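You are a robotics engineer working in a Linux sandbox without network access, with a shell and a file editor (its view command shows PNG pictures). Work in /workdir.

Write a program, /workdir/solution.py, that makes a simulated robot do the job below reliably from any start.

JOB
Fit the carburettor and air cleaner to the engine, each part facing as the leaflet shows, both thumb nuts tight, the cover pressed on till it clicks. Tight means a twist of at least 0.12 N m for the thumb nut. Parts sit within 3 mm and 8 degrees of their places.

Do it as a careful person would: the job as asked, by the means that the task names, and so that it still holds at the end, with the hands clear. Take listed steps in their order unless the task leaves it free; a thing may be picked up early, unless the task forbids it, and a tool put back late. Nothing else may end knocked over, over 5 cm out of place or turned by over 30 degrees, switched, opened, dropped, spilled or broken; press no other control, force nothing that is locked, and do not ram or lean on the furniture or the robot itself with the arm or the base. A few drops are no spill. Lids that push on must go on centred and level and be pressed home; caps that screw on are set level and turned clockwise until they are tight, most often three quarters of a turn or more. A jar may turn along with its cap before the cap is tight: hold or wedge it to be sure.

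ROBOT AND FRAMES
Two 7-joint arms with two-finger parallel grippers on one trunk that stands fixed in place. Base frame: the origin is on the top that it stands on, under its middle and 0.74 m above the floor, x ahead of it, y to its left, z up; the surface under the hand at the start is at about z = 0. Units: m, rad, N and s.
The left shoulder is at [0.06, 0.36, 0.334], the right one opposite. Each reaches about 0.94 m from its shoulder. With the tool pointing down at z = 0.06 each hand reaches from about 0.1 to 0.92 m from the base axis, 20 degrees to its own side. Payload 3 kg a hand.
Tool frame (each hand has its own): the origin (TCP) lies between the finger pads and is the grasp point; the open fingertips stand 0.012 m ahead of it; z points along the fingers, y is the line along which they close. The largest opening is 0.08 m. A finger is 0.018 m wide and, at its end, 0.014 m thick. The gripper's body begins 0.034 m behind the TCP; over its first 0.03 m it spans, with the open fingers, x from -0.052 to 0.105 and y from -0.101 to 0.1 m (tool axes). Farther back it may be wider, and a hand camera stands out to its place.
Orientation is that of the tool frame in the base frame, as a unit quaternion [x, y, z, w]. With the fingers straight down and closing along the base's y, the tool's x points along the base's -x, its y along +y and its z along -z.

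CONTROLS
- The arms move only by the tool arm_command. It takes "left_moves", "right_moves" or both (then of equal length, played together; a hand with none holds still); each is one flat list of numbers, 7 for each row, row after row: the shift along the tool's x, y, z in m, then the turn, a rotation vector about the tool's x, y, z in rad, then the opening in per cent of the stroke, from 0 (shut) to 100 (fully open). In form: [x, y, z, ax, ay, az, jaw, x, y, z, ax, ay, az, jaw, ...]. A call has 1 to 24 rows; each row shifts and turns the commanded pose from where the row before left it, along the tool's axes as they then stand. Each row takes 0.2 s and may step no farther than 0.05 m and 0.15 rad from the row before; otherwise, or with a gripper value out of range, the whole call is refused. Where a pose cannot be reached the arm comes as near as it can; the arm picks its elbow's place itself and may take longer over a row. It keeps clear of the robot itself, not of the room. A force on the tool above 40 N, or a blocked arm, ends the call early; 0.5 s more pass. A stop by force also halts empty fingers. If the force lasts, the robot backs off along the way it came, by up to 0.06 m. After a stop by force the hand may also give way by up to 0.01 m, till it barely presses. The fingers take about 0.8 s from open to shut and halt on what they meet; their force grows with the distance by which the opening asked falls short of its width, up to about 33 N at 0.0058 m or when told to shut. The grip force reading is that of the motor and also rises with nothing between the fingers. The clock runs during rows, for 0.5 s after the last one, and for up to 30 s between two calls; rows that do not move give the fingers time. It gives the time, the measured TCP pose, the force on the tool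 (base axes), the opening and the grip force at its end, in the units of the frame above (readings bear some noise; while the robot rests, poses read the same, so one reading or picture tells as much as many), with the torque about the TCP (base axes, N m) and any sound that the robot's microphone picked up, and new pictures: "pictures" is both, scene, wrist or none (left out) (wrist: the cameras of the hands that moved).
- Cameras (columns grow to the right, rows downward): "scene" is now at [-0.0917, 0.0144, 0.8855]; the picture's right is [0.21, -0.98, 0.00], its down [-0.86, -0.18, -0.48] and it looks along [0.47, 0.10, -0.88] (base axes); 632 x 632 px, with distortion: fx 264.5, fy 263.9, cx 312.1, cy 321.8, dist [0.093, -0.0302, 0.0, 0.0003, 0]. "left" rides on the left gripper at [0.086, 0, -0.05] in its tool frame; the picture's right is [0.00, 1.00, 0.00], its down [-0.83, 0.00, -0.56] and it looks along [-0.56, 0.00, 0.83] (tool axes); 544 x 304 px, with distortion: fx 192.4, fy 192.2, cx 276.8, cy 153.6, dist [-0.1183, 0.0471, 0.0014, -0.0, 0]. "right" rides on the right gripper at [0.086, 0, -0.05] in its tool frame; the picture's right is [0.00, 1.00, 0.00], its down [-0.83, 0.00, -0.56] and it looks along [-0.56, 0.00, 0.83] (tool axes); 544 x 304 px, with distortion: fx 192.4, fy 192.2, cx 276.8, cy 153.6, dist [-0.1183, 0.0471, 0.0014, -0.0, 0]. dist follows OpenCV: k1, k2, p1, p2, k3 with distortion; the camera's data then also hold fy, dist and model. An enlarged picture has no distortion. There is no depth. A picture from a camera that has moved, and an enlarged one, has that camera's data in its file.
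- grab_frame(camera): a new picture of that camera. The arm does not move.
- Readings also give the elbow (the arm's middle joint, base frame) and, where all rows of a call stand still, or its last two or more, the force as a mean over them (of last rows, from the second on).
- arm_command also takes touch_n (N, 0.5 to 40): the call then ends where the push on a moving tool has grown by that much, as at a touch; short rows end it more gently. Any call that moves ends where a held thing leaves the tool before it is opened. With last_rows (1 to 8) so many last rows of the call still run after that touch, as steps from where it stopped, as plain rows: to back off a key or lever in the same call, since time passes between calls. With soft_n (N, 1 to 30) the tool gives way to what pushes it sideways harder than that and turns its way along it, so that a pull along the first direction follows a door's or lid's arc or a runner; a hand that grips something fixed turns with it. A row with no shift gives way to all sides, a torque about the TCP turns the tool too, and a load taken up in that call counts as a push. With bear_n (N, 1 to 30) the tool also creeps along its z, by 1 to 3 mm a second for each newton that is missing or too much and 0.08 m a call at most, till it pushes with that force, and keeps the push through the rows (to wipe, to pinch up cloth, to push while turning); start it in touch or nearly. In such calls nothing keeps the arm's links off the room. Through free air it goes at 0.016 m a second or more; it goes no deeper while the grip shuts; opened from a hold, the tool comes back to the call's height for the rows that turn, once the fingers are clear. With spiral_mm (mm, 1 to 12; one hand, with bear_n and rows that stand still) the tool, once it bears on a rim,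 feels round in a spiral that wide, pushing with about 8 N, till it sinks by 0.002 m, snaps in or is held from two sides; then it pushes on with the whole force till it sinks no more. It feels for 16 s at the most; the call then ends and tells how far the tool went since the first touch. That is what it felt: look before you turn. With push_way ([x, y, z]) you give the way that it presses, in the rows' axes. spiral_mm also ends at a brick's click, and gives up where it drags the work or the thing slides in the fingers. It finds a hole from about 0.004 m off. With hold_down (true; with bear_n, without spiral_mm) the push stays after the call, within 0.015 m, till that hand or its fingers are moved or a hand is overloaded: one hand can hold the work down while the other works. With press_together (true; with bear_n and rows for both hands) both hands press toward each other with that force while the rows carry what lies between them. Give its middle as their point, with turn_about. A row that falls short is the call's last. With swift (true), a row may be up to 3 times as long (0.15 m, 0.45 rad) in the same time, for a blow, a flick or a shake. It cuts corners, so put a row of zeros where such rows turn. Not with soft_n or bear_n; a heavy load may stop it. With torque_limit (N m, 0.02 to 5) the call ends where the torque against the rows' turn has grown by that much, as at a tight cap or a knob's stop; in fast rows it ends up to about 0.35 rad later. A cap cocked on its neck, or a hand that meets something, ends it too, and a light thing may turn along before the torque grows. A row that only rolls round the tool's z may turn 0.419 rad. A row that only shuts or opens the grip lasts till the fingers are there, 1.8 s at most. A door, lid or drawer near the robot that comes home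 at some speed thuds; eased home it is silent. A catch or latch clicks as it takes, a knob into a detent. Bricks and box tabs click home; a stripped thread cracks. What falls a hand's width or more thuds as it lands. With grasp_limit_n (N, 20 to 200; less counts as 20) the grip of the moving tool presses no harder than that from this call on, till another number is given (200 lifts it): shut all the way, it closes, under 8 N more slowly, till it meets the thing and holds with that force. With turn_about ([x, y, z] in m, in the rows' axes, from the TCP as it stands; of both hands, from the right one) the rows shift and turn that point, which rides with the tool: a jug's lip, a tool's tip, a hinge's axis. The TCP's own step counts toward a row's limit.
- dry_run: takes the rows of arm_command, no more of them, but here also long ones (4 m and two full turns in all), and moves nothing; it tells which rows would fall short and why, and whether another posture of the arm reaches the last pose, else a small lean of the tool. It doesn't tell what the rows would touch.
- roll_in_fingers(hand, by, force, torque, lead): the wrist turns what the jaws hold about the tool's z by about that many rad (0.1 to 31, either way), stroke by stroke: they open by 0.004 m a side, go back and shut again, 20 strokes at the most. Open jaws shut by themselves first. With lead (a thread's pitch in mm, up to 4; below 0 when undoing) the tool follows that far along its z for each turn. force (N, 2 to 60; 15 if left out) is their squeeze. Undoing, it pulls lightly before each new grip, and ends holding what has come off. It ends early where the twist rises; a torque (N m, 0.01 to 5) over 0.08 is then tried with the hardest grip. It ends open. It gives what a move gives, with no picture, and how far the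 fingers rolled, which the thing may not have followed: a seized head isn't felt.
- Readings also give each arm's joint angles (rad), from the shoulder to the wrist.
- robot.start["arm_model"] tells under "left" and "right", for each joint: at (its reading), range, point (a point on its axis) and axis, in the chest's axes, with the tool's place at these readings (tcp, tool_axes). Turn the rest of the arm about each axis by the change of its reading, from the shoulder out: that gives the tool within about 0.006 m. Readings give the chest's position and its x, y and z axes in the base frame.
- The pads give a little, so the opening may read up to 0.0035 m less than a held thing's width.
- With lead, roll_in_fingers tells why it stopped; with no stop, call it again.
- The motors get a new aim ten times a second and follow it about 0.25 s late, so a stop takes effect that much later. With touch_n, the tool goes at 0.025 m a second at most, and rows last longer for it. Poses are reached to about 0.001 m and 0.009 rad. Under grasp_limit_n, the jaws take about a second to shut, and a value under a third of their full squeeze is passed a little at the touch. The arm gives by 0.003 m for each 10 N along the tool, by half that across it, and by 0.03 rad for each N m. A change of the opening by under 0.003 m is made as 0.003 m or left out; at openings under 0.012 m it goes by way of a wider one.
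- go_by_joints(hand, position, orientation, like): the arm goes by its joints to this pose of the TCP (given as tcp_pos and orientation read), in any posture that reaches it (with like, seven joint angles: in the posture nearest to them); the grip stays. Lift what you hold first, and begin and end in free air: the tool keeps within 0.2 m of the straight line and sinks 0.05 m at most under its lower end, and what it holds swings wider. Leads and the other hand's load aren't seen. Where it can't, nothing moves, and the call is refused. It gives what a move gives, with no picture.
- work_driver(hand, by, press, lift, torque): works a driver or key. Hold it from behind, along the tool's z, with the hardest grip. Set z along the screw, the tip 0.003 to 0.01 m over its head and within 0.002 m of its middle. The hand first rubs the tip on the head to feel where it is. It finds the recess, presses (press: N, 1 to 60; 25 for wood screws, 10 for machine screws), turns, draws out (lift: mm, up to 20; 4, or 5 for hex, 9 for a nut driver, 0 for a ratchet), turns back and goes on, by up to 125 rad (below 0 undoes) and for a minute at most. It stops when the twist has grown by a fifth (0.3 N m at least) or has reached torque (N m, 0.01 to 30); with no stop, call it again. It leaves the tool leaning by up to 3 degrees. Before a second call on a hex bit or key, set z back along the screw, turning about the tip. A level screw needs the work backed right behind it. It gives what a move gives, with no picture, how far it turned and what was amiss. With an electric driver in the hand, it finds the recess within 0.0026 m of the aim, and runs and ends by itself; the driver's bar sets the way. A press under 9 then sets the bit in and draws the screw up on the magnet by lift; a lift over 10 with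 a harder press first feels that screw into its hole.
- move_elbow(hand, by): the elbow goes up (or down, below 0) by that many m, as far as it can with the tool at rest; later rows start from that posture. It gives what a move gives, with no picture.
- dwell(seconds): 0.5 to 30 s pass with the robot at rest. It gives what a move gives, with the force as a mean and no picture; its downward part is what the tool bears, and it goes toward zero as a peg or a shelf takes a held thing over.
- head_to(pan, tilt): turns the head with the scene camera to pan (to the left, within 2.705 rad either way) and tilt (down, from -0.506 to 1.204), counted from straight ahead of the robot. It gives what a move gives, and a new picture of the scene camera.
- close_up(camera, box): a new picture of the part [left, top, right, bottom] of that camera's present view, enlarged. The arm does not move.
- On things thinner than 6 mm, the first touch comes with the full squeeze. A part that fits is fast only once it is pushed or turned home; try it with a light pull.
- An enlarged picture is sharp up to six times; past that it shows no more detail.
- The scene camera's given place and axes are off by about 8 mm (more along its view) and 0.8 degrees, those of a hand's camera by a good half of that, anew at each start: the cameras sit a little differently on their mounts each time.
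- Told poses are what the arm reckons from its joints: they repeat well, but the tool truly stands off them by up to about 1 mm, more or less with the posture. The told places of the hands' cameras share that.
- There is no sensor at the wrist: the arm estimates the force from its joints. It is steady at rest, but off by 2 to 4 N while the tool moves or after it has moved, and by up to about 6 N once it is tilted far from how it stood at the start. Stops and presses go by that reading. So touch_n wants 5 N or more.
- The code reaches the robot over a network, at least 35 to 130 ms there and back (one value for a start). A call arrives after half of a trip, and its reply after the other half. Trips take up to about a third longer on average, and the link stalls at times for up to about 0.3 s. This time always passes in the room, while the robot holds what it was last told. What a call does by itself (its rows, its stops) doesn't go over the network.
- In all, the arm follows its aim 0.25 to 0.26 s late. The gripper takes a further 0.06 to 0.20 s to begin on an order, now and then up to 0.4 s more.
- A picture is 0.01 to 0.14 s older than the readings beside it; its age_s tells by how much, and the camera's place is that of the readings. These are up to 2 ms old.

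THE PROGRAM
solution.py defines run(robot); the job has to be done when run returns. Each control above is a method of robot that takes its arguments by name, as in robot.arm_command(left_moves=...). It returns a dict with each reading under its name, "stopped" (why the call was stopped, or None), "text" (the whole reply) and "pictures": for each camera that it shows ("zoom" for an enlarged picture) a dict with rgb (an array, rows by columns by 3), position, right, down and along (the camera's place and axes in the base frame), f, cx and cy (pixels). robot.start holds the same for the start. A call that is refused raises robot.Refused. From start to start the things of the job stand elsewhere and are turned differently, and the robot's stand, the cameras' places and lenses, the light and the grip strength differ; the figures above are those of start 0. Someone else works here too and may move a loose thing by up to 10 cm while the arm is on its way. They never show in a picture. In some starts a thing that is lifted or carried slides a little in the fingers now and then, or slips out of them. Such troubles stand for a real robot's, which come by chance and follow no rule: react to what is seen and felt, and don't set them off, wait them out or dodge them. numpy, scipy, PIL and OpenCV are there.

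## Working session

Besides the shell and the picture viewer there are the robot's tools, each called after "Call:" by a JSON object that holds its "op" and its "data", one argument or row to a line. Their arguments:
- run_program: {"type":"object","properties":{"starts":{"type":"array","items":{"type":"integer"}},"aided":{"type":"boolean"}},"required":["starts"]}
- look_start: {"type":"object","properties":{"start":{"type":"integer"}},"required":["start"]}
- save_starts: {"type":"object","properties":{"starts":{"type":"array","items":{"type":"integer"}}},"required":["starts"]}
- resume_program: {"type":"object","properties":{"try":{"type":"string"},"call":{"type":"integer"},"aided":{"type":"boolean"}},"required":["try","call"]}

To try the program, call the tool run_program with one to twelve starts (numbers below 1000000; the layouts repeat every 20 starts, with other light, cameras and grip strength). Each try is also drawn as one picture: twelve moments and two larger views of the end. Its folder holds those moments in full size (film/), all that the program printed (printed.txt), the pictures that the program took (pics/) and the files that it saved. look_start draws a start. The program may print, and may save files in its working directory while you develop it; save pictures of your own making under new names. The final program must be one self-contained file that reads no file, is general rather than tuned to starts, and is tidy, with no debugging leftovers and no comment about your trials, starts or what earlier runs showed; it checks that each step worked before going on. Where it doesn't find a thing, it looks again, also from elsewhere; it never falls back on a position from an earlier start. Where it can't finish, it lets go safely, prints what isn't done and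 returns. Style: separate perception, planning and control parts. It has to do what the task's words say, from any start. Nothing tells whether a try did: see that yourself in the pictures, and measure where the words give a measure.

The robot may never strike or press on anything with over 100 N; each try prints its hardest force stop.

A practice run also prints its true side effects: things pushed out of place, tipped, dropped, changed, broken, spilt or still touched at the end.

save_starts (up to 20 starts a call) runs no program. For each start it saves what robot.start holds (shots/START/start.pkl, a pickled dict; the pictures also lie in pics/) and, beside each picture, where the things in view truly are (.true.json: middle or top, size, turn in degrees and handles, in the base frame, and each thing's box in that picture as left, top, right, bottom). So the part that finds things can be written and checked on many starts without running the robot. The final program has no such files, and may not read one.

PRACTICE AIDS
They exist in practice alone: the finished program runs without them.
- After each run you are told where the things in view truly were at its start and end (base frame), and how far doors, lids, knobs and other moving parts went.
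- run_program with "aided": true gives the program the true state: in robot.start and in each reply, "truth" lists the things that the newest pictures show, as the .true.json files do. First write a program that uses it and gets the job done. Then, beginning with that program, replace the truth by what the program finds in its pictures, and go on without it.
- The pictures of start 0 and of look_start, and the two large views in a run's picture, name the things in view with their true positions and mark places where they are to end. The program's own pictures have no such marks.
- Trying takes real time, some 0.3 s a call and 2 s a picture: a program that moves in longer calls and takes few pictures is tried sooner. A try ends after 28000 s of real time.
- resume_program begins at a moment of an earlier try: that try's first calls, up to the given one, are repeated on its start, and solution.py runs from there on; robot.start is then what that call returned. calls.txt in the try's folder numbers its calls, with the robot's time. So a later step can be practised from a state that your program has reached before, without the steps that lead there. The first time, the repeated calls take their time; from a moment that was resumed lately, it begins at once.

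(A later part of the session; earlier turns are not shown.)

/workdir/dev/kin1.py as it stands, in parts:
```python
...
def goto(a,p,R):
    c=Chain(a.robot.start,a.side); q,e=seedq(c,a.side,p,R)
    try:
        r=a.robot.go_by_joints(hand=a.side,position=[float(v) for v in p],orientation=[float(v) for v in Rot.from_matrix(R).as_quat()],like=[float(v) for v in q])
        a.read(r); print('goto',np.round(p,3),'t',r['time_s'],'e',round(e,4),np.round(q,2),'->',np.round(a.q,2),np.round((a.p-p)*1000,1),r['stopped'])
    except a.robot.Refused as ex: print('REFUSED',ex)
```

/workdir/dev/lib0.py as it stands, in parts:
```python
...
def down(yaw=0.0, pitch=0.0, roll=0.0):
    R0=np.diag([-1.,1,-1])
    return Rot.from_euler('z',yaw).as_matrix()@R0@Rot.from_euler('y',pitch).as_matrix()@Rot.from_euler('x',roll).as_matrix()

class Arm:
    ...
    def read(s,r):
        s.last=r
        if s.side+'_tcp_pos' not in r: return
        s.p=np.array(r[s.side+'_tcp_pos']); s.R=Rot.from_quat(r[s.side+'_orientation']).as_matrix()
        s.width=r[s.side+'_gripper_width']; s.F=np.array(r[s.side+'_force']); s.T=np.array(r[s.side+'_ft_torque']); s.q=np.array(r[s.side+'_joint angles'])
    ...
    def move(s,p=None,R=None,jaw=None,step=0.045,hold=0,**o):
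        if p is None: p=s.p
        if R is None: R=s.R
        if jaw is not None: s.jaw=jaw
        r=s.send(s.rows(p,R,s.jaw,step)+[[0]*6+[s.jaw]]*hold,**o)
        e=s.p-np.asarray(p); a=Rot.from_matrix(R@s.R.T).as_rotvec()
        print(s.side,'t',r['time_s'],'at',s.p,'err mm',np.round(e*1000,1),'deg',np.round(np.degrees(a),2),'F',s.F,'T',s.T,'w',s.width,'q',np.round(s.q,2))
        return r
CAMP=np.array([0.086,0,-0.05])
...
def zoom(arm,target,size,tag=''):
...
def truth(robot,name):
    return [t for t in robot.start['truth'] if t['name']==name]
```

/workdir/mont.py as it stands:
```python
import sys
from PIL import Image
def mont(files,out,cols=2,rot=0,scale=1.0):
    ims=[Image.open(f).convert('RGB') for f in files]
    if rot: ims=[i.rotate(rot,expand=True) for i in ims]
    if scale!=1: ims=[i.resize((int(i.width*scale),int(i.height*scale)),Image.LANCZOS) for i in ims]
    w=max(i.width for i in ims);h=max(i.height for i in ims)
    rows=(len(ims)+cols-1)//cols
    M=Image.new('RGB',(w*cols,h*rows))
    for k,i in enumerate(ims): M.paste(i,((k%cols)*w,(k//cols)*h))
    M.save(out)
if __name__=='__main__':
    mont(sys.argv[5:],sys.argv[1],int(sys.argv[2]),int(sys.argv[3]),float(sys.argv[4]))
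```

View /workdir/pics/a.png

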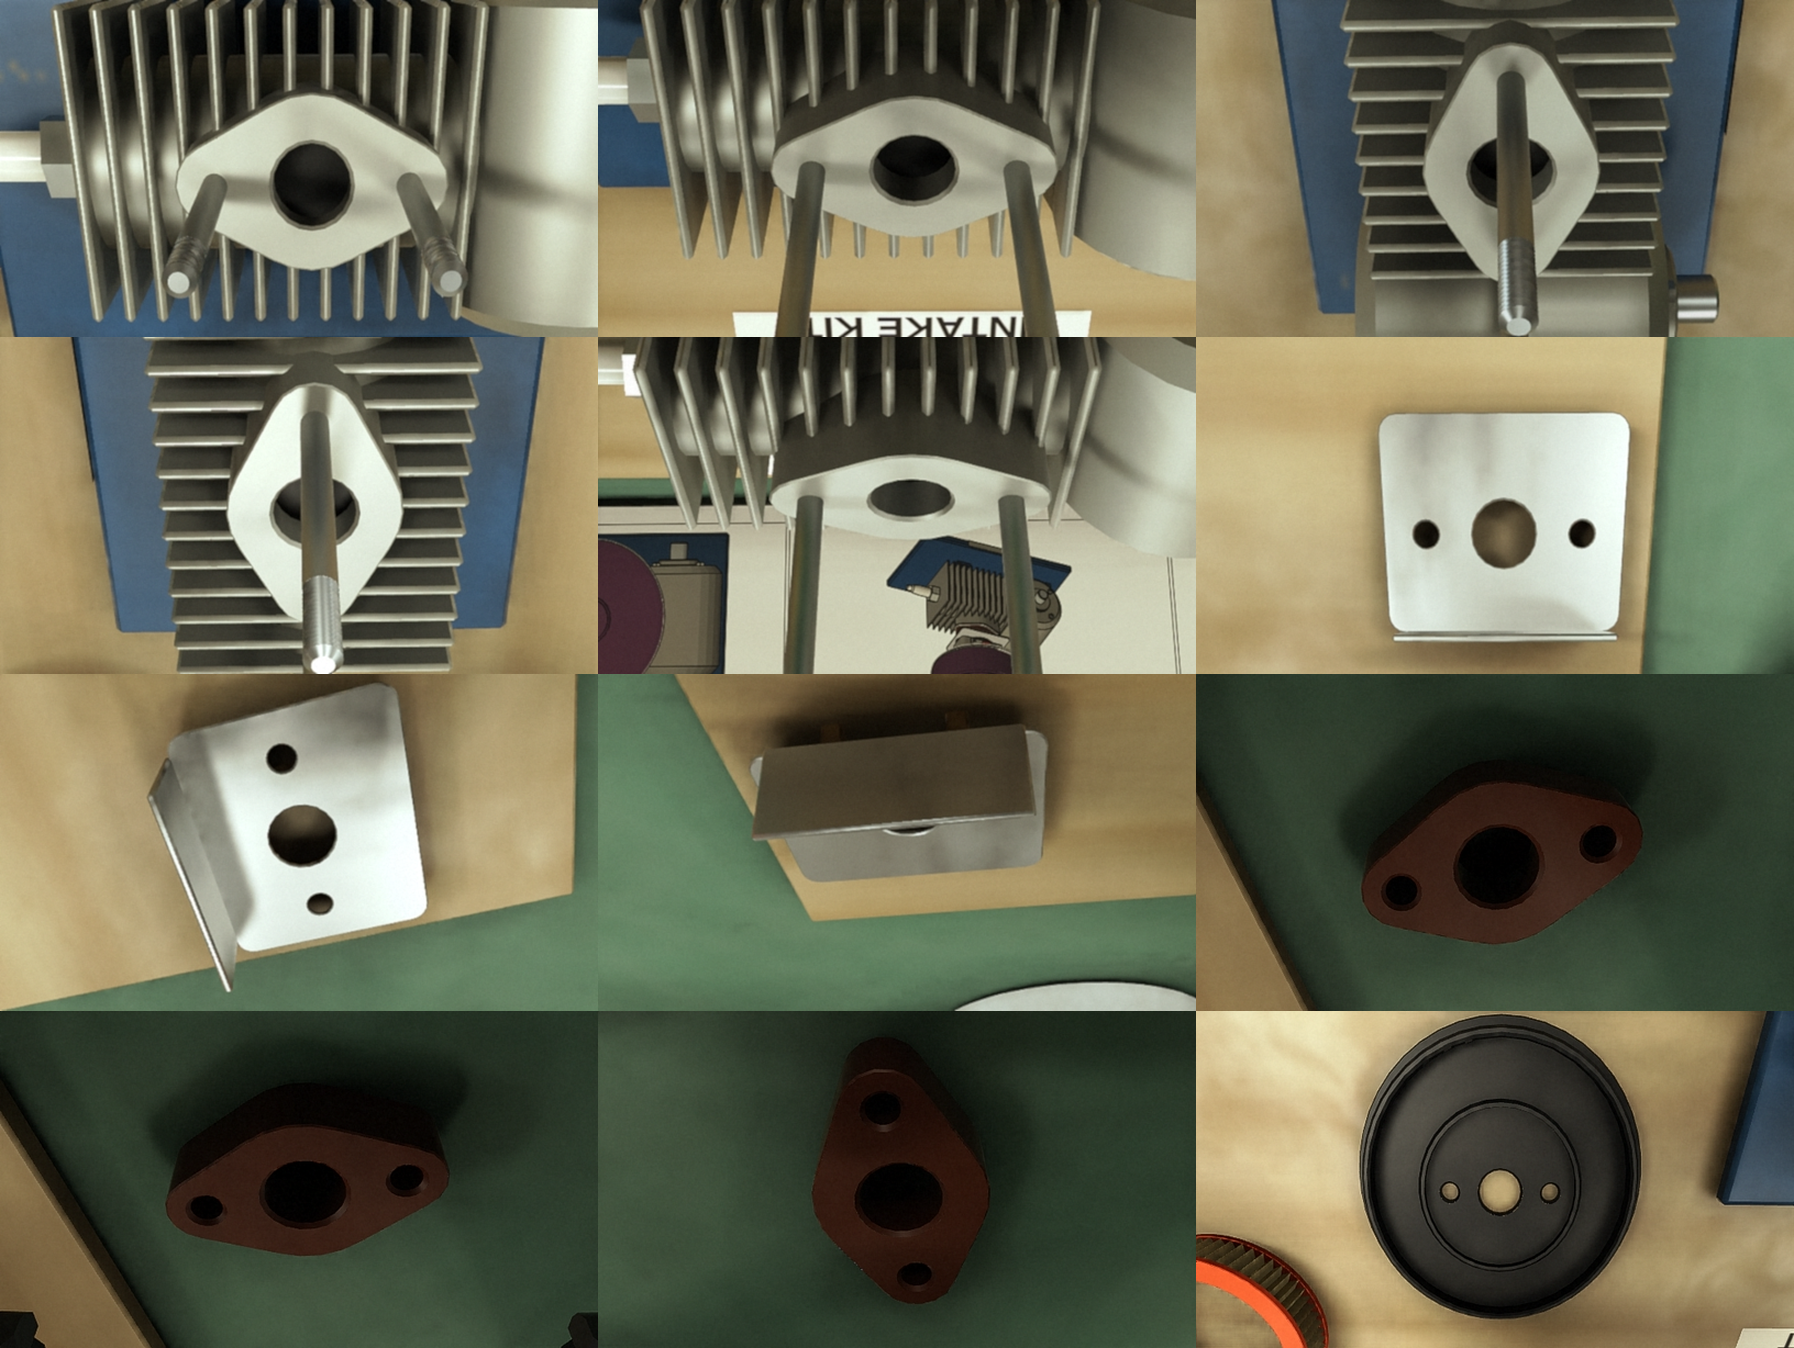

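View /workdir/pics/b.png

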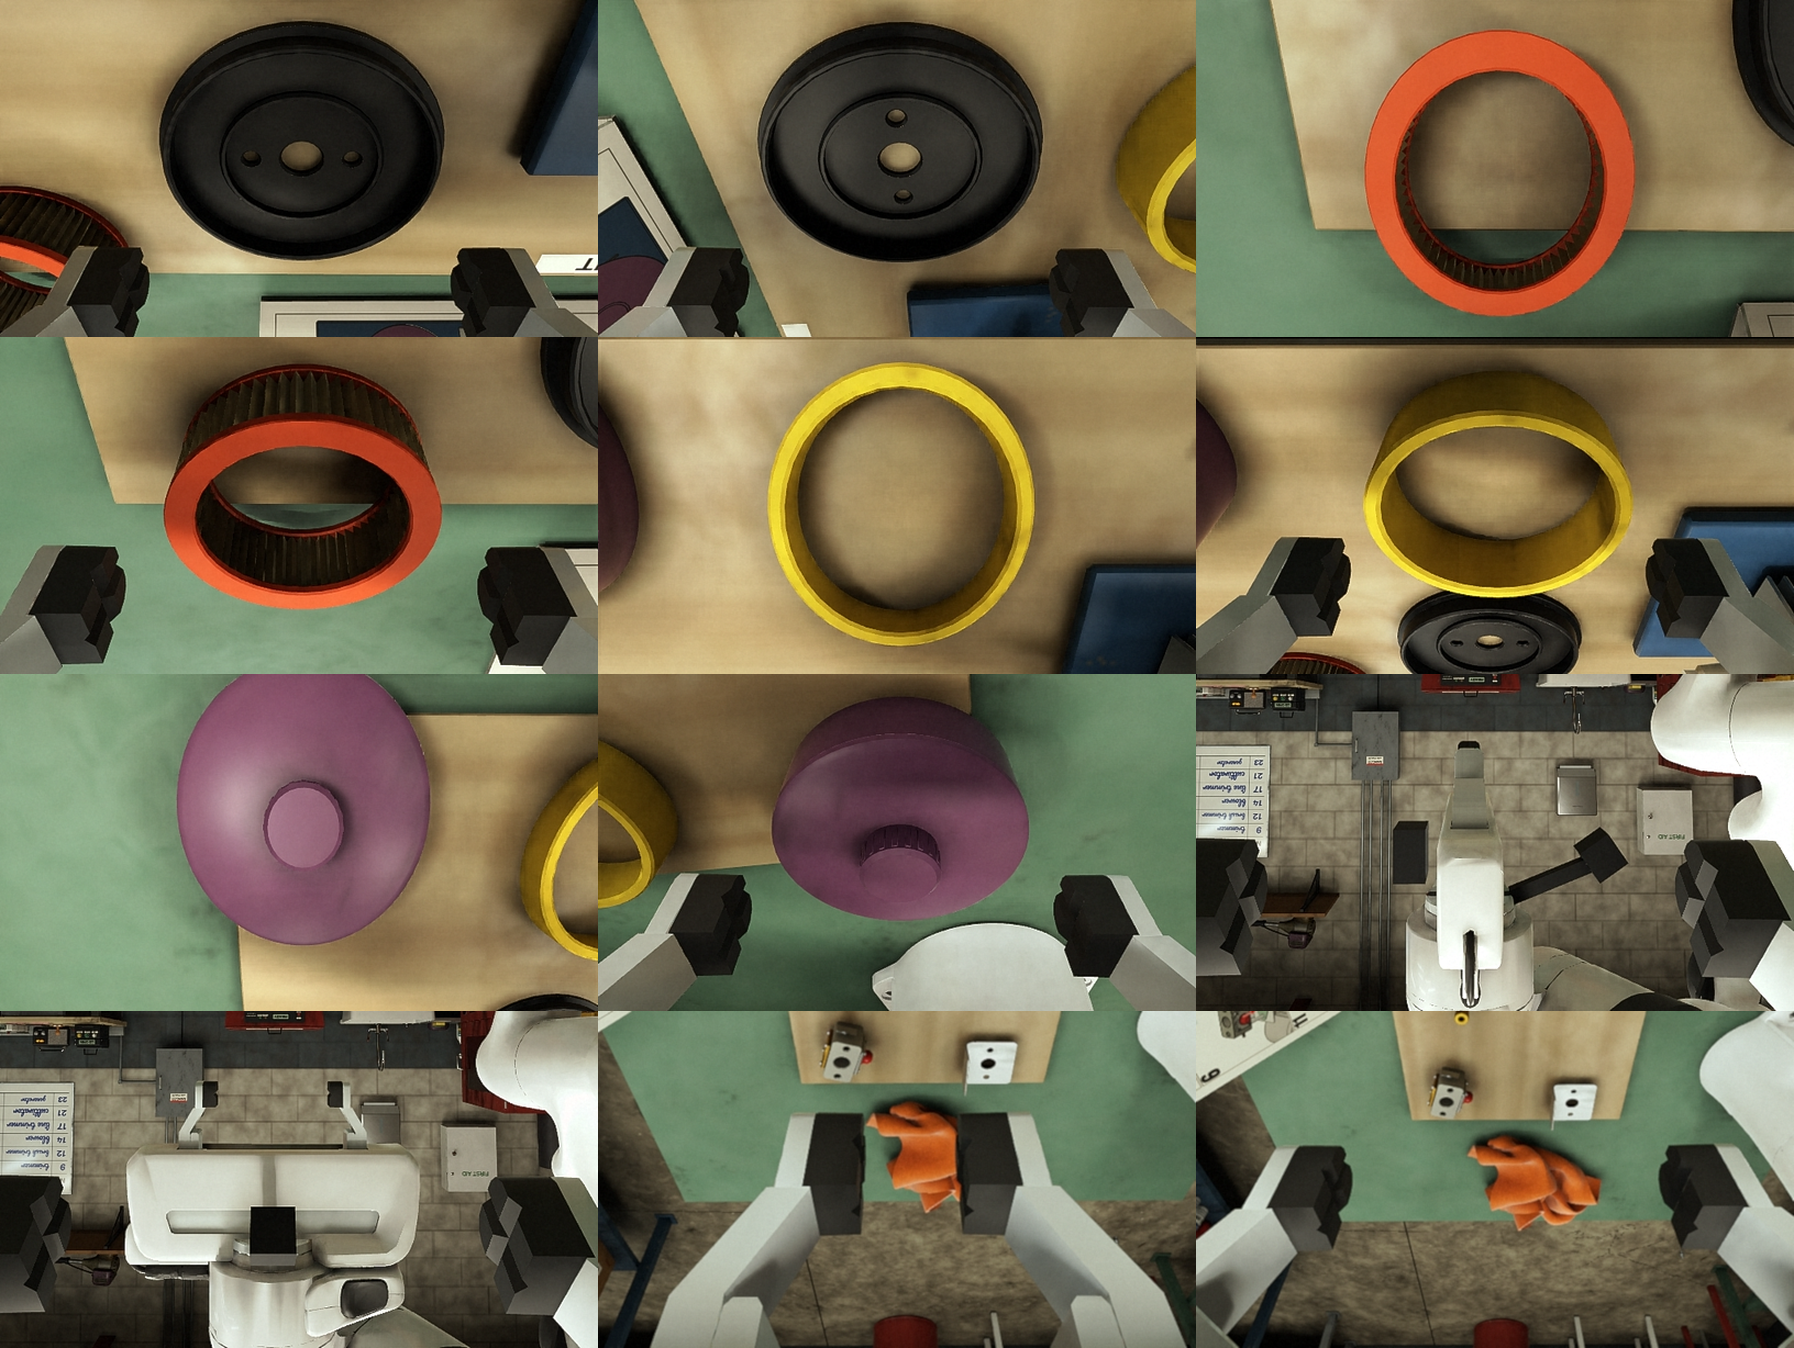

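```bash
cd /workdir
cat > dev/meas.py <<'EOF'
import numpy as np, cv2, pickle
from scipy.spatial.transform import Rotation as Rot
from scipy.ndimage import map_coordinates
np.set_printoptions(precision=2,suppress=True,linewidth=160)
def cam(z,c):
    A=np.c_[z['right'],z['down'],z['along']]; u,_,v=np.linalg.svd(A); A=u@v
    return z['position']+A@c[:3], A@Rot.from_rotvec(c[3:]).as_matrix()
def proj(z,c,X):
    p,A=cam(z,c); x=(X-p)@A; return x[:,:2]/x[:,2:]*z['f']+[z['cx'],z['cy']]
def back(z,c,uv,h):
    p,A=cam(z,c); d=np.c_[(np.atleast_2d(uv)-[z['cx'],z['cy']])/z['f'],np.ones(len(np.atleast_2d(uv)))]@A.T
    return p+d*((h-p[2])/d[:,2:])
def circ(r,z,x=0,y=0,n=48):
    a=np.arange(n)*2*np.pi/n
    return np.c_[x+r*np.cos(a),y+r*np.sin(a),0*a+z],np.c_[-np.sin(a),np.cos(a),0*a]
def line(a,b,n=12):
    a=np.array(a,float);b=np.array(b,float);t=(np.arange(n)+.5)/n
    return a+t[:,None]*(b-a),np.tile((b-a)/np.linalg.norm(b-a),(n,1))
def loz(R,r,s,z):
    a0=np.arccos((R-r)/s); P=[];T=[]
    for sx in(1,-1):
        for sy in(1,-1):
            S=np.array([sx,sy,1])
            a=np.linspace(0.1,a0,6); P.append(np.c_[s+r*np.cos(a),r*np.sin(a),0*a+z]*S);T.append(np.c_[-np.sin(a),np.cos(a),0*a]*S)
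            a=np.linspace(a0,np.pi/2-0.06,5); P.append(np.c_[R*np.cos(a),R*np.sin(a),0*a+z]*S);T.append(np.c_[-np.sin(a),np.cos(a),0*a]*S)
            p,t=line([s+r*np.cos(a0),r*np.sin(a0),z],[R*np.cos(a0),R*np.sin(a0),z],10);P.append(p*S);T.append(t*S)
    return np.vstack(P),np.vstack(T)
def rrect(a,b,r,z,cx=0,cy=0):
    L=[line([-a+r,s*b,z],[a-r,s*b,z],16) for s in(1,-1)]+[line([s*a,-b+r,z],[s*a,b-r,z],12) for s in(1,-1)]
    for sx in(1,-1):
        for sy in(1,-1):
            t=np.linspace(.3,1.27,4);S=np.array([sx,sy,1]);L.append((np.c_[a-r+r*np.cos(t),b-r+r*np.sin(t),0*t+z]*S,np.c_[-np.sin(t),np.cos(t),0*t]*S))
    return np.vstack([l[0] for l in L])+[cx,cy,0],np.vstack([l[1] for l in L])
def world(curves,pose):
    R=Rot.from_rotvec([pose[3],pose[4],0]).as_matrix()@Rot.from_euler('z',pose[5]).as_matrix()
    return np.vstack([c[0] for c in curves])@R.T*1e-3+pose[:3],np.vstack([c[1] for c in curves])@R.T
def search(z,uv,n,rng):
    if 'g' not in z: z['g']=cv2.GaussianBlur(np.sqrt(z['rgb'].astype(np.float32)),(0,0),1.0)
    s=np.arange(-rng-1,rng+1.01,.5); q=uv[:,None]+s[None,:,None]*n[:,None]
    v=cv2.remap(z['g'],q[...,0].astype('f4'),q[...,1].astype('f4'),cv2.INTER_LINEAR)
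    g=np.linalg.norm(v[:,2:]-v[:,:-2],axis=2); s=s[1:-1]
    k=np.argmax((g*np.exp(-.5*(s/rng)**2))[:,1:-1],1)+1; i=np.arange(len(k)); a,b,c=g[i,k-1],g[i,k],g[i,k+1]
    off=s[k]+.25*np.clip((a-c)/np.minimum(a-2*b+c,-1e-6),-1,1)
    H,W=z['rgb'].shape[:2]; ok=(b>=a)&(b>=c)&(b>.08)&(uv[:,0]>rng+2)&(uv[:,0]<W-rng-2)&(uv[:,1]>rng+2)&(uv[:,1]<H-rng-2)
    return uv+off[:,None]*n,ok
def fit(groups,x,free,ranges,verbose=True):
    "groups: list of (views, model(x), posekey, camkey); x dict of arrays"
    keys=[(k,i) for k in free for i in free[k]]
    def pts(x):
        o=[]
        for vs,m,pk,ck in groups:
            X,T=world(m(x),x[pk])
            for z in vs: o.append((z,proj(z,x[ck],X),proj(z,x[ck],X+1e-4*T)))
        return o
    for rng in ranges:
        obs=[]
        for z,uv,u2 in pts(x):
            t=u2-uv;t/=np.linalg.norm(t,axis=1)[:,None];n=t[:,::-1]*[1,-1]; obs.append((n,*search(z,uv,n,rng)))
        def res(x): return np.concatenate([((uv-e)*n).sum(1)[ok] for (z,uv,_),(n,e,ok) in zip(pts(x),obs)])
        r=res(x);J=[]
        for k,i in keys:
            y={a:np.array(b,float) for a,b in x.items()};y[k][i]+=1e-5;J.append((res(y)-r)/1e-5)
        J=np.array(J).T;d=np.zeros(len(keys))
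        for it in range(8):
            w=1/(1+((r+J@d)/max(.4,rng/5))**2);H=J.T@(J*w[:,None]);d=-np.linalg.solve(H+1e-7*np.diag(np.diag(H)),J.T@(w*r))
        x={a:np.array(b,float) for a,b in x.items()}
        for (k,i),v in zip(keys,d):x[k][i]+=v
    r=res(x)
    if verbose: print('median res',np.median(abs(r)).round(3),'inl',np.mean(abs(r)<1).round(2))
    return x
def draw(groups,x,out,cols=3,sc=1.15):
    ims=[]
    for vs,m,pk,ck in groups:
        X,T=world(m(x),x[pk])
        for z in vs:
            im=cv2.resize(z['rgb'],None,fx=sc,fy=sc,interpolation=cv2.INTER_CUBIC); im=(255*(im/255.)**.7).astype('u1')
            for u in (proj(z,x[ck],X)+.5)*sc-.5: cv2.circle(im,tuple(int(v*16) for v in u),12,(0,255,255),-1,cv2.LINE_AA,4)
            ims.append(cv2.copyMakeBorder(im,0,int(360*sc)-im.shape[0],0,0,0)[:int(310*sc)])
    while len(ims)%cols: ims.append(0*ims[0])
    cv2.imwrite(out,np.vstack([np.hstack(ims[i:i+cols]) for i in range(0,len(ims),cols)])[...,::-1])
S1=pickle.load(open('runs/003_start1/shots.pkl','rb'));S6=pickle.load(open('runs/004_start6/shots.pkl','rb'))
def V(S,t): return [z for z in S if z['tag']==t]
EOF
cat > dev/m1.py <<'EOF'
from meas import *
for z in S1[:6]:
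    A=np.c_[z['right'],z['down'],z['along']]; print(z['R'].T@(z['position']-z['p'])*1000,(z['R'].T@A).ravel().round(4).tolist(),z['f'])
gask=lambda x:[loz(*x['g'][:3],0),circ(x['g'][3],0),circ(x['g'][4],0,x['g'][5],n=24),circ(x['g'][4],0,-x['g'][5],n=24)]
x=dict(c=np.zeros(6),pg=[.37,.225,.021,0,0,-np.pi/2],g=[19,9,22,9,3.5,22])
G=[(V(S1,'gasket'),gask,'pg','c')]
x=fit(G,x,dict(pg=[0,1,2,5],c=[0,1]),[25,25,20,15,10,8,6])
x=fit(G,x,dict(pg=[0,1,2,5],c=[0,1,3,4,5],g=range(6)),[6,5,4,3,3,2])
print(x['pg']*1000,x['c']*1000,x['g'])
fl=lambda x:[loz(*x['f'][:3],0),circ(x['f'][3],0),circ(x['f'][4],x['f'][6],x['f'][5],n=24),circ(x['f'][4],x['f'][6],-x['f'][5],n=24)]
z=V(S6,'engine')
def tri(obs):
    M=0;b=0
    for zz,uv in obs:
        p,A=cam(zz,np.zeros(6));d=A@np.r_[(np.array(uv)-[zz['cx'],zz['cy']])/zz['f'],1];d/=np.linalg.norm(d);Q=np.eye(3)-np.outer(d,d);M=M+Q;b=b+Q@p
    return np.linalg.solve(M,b)*1000
print(tri([(z[0],np.array([312,185])/1.1),(z[1],np.array([916-598,170])/1.1),(z[2],np.array([1511-1196,171])/1.1),(z[3],np.array([315,512-337])/1.1)]))
draw(G,x,'pics/a.png',2)
EOF
python3 dev/m1.py
```

```text
[ 86.6    0.83 -50.63] [0.0008, -0.8264, -0.5633, 1.0, 0.0016, -0.0007, 0.0015, -0.5633, 0.8264] 531.3
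[ 87.     0.63 -50.42] [0.0013, -0.8262, -0.5635, 1.0, 0.0016, -0.0001, 0.001, -0.5635, 0.8262] 584.0
[ 85.67   0.44 -50.51] [0.0006, -0.8272, -0.5619, 1.0, 0.0005, 0.0002, -0.0, -0.562, 0.8273] 590.0
[ 86.72  -0.18 -50.71] [-0.0004, -0.8269, -0.5622, 1.0, -0.0006, -0.0, -0.0003, -0.5622, 0.8271] 586.6
[ 86.61   0.88 -50.52] [-0.0002, -0.8262, -0.5635, 1.0, 0.0008, -0.0016, 0.0018, -0.5635, 0.8263] 725.3
[ 86.21   0.36 -50.78] [0.0019, -0.8264, -0.563, 1.0, 0.0015, 0.0011, -0.0002, -0.563, 0.8264] 787.8
median res 0.619 inl 0.71
median res 0.25 inl 0.95
[  369.45   225.06    17.4      0.       0.   -1568.81] [-2.75  0.79  0.   -1.35  2.71 -3.21] [18.96  9.09 21.77  8.8   3.39 21.96]
[375.05  50.68  99.96]
```

View /workdir/pics/a.png

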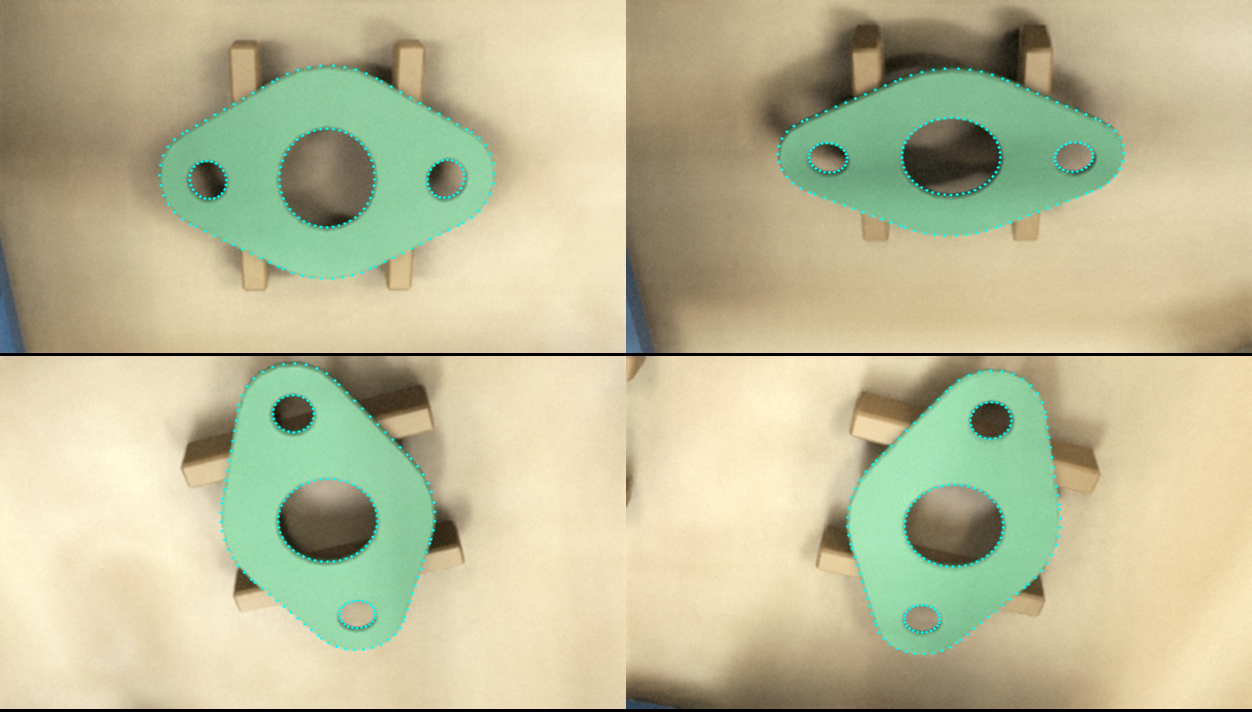

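```bash
cd /workdir; cat > dev/m1.py <<'EOF'
from meas import *
def holes(rb,rh,z=0,s=22): return [circ(rb,z),circ(rh,z,s,n=24),circ(rh,z,-s,n=24)]
fl=lambda x:[loz(*x['f'][:3],0),circ(x['f'][3],0)]
tips=lambda x:[circ(x['t'][0],x['t'][1],s*x['t'][2],n=24) for s in(1,-1)]
x=dict(c=np.zeros(6),pe=[.375,.05,.1,0,0,-np.pi/2],f=[19,9,22,9],t=[1.7,69,22],pb=[.299,.415,.0205,0,0,-np.pi/2],b=[34,28.5,5,1,9,3.5],w=[31,28,29,22.5])
E=V(S6,'engine')
G=[(E,fl,'pe','c')]
x=fit(G,x,dict(pe=[0,1,2,5],c=[0,1]),[8,8,6,6,5,5])
x=fit(G,x,dict(pe=[0,1,2,5],c=range(6),f=[3]),[5,4,3,3,2])
print(x['pe']*1000,x['c']*1000,x['f'])
for z,uv in [(E[0],[[178,283],[450,282]]),(E[2],[[1519-1196,327]]),(E[3],[[322,666-337]])]:
    print([back(z,x['c'],np.array(uv)/1.1,h).round(4).tolist() for h in(.165,.169)])
B=V(S6,'baffle')
for z,uv in [(B[0],[[1381-1196,470-337],[1628-1196,470-337],[1500-1196,414-337],[1500-1196,631-337],[1426-1196,534-337],[1582-1196,534-337]])]:
    print(back(z,x['c'],np.array(uv)/1.1,.0205)*1000)
    print(back(z,x['c'],np.array([[1394-1196,637-337],[1616-1196,637-337]])/1.1,.043)*1000)
c2=dict(c=np.zeros(6),pi=[.168,.203,.016,0,0,np.radians(176)],i=[19,9,22,9.7,4.2],pf=[.437,-.145,.014,0,0,-np.pi/2],h=[9,3.5])
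I=V(S6,'insulator');F=V(S6,'base')
ins=lambda x:[loz(*x['i'][:3],0)]+holes(x['i'][3],x['i'][4])
bs=lambda x:holes(x['h'][0],x['h'][1])
G2=[(I,ins,'pi','c')]
c2=fit(G2,c2,dict(pi=[0,1,2,5],c=[0,1]),[25,20,15,10,8,6,5])
c2=fit(G2,c2,dict(pi=[0,1,2,5],c=[0,1,3,4,5],i=[0,1,3,4]),[5,4,3,3,2])
print(c2['pi']*1000,c2['c']*1000,c2['i'])
draw(G,x,'pics/a.png',3,0.9);draw(G2,c2,'pics/b.png',3,.9)
pickle.dump((x,c2),open('dev/cal6.pkl','wb'))
EOF
python3 dev/m1.py; python3 mont.py pics/c.png 1 0 1 pics/a.png pics/b.png
```

```text
median res 0.602 inl 0.65
median res 0.282 inl 0.92
[  374.74    49.3     98.76     0.       0.   -1565.04] [-1.86 -0.78 -1.68  0.19 -2.59  4.48] [19.   9.  22.   8.8]
[[[0.3762, 0.0266, 0.165], [0.3762, 0.0721, 0.165]], [[0.3749, 0.0272, 0.169], [0.375, 0.0715, 0.169]]]
[[[0.3745, 0.0318, 0.165]], [[0.3745, 0.028, 0.169]]]
[[[0.3748, 0.0666, 0.165]], [[0.3747, 0.0704, 0.169]]]
[[283.35 380.58  20.5 ]
 [283.51 448.52  20.5 ]
 [270.06 413.32  20.5 ]
 [326.37 413.33  20.5 ]
 [299.6  392.3   20.5 ]
 [299.7  436.61  20.5 ]]
[[326.86 385.87  43.  ]
 [326.99 443.04  43.  ]]
median res 0.783 inl 0.59
median res 0.363 inl 0.86
[ 168.05  203.4     8.82    0.      0.   3062.07] [  3.18  -3.58   0.    -2.53 -26.52   3.34] [18.82  8.86 22.    9.51  4.04]
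```

View /workdir/pics/c.png

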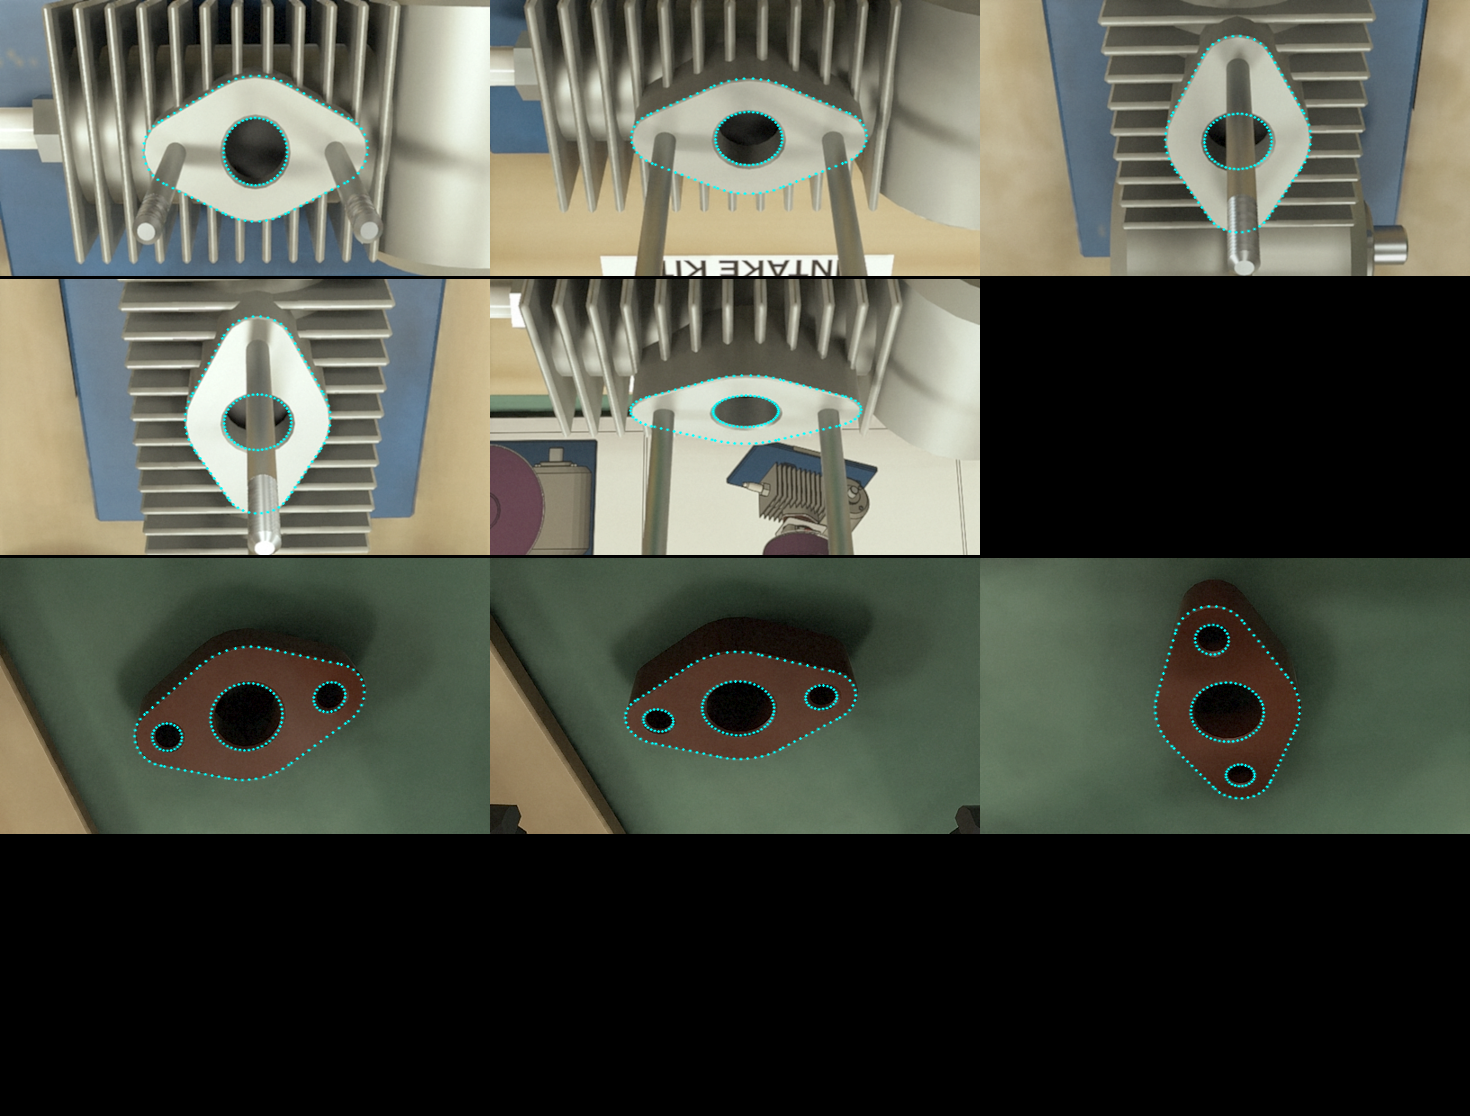

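```bash
cd /workdir; cat > dev/e1.py <<'EOF'
def run(robot):
    L=Arm(robot,'left'); Rr=Arm(robot,'right')
    e=np.array(truth(robot,'short engine')[0]['centre']); t=np.array([e[0],e[1]-0.005,0.1])
    goto(Rr,[0.45,-0.5,0.35],down())
    for A,sg in((L,1),(Rr,-1)):
        y0=-sg*0.7
        for k,(yaw,ang,dist,pitch,roll) in enumerate([(0,0.15,0.21,0,0),(0,0.7,0.21,0,0),(0,0.3,0.2,0.4,0),(0,0.3,0.22,-0.4,0),(1.4,0.3,0.2,0,0),(1.4,0.3,0.2,0.4,0),(-1.4,0.3,0.2,0,0),(-1.4,0.3,0.2,0.4,0),(0,.5,.21,.2,.4),(0,.5,.21,.2,-.4)]):
            R=down(yaw,pitch,roll); p=t-R@(CAMP+dist*np.array([-np.sin(ang),0,np.cos(ang)]))
            if k==0: goto(A,p+[0,0,0.03],R)
            A.move(p,R)
            p1=A.p.copy()
            A.read(robot.dwell(seconds=0.7))
            z=zoom(A,t,0.075,'cal'+A.side)
            M=np.c_[z['right'],z['down'],z['along']]
            print('CAM',np.round((A.p-p1)*1000,1),np.round(A.R.T@(z['position']-A.p)*1000,1),np.round(A.R.T@M[:,0],4),np.round(A.R.T@M[:,2],4),z['age_s'])
        A.move(A.p+[0,0,.05]); goto(A,[0.42,e[1]+sg*0.25,0.2],down(0,0.5))
        for j in(100,60,25):
            A.move(jaw=j,hold=6)
            z=zoom(A,A.p,0.03+j*0.0004,'fing'+A.side)
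        A.move(jaw=100)
        goto(A,[0.45,sg*0.5,0.35],down())
    r=robot.grab_frame(camera='left'); print(r.keys(), r['text'])
    r=robot.dry_run(left_moves=[0.25,0,0.2,0,0,0,100,0,0,.1,0,0,0,100]); print(r.keys(), r['text'])
    r=robot.dry_run(left_moves=[0.05,0,0.1,0,0,0,100]); print(r)
EOF
cat dev/lib0.py dev/kin1.py dev/e1.py > solution.py
```

```text
(no output)
```

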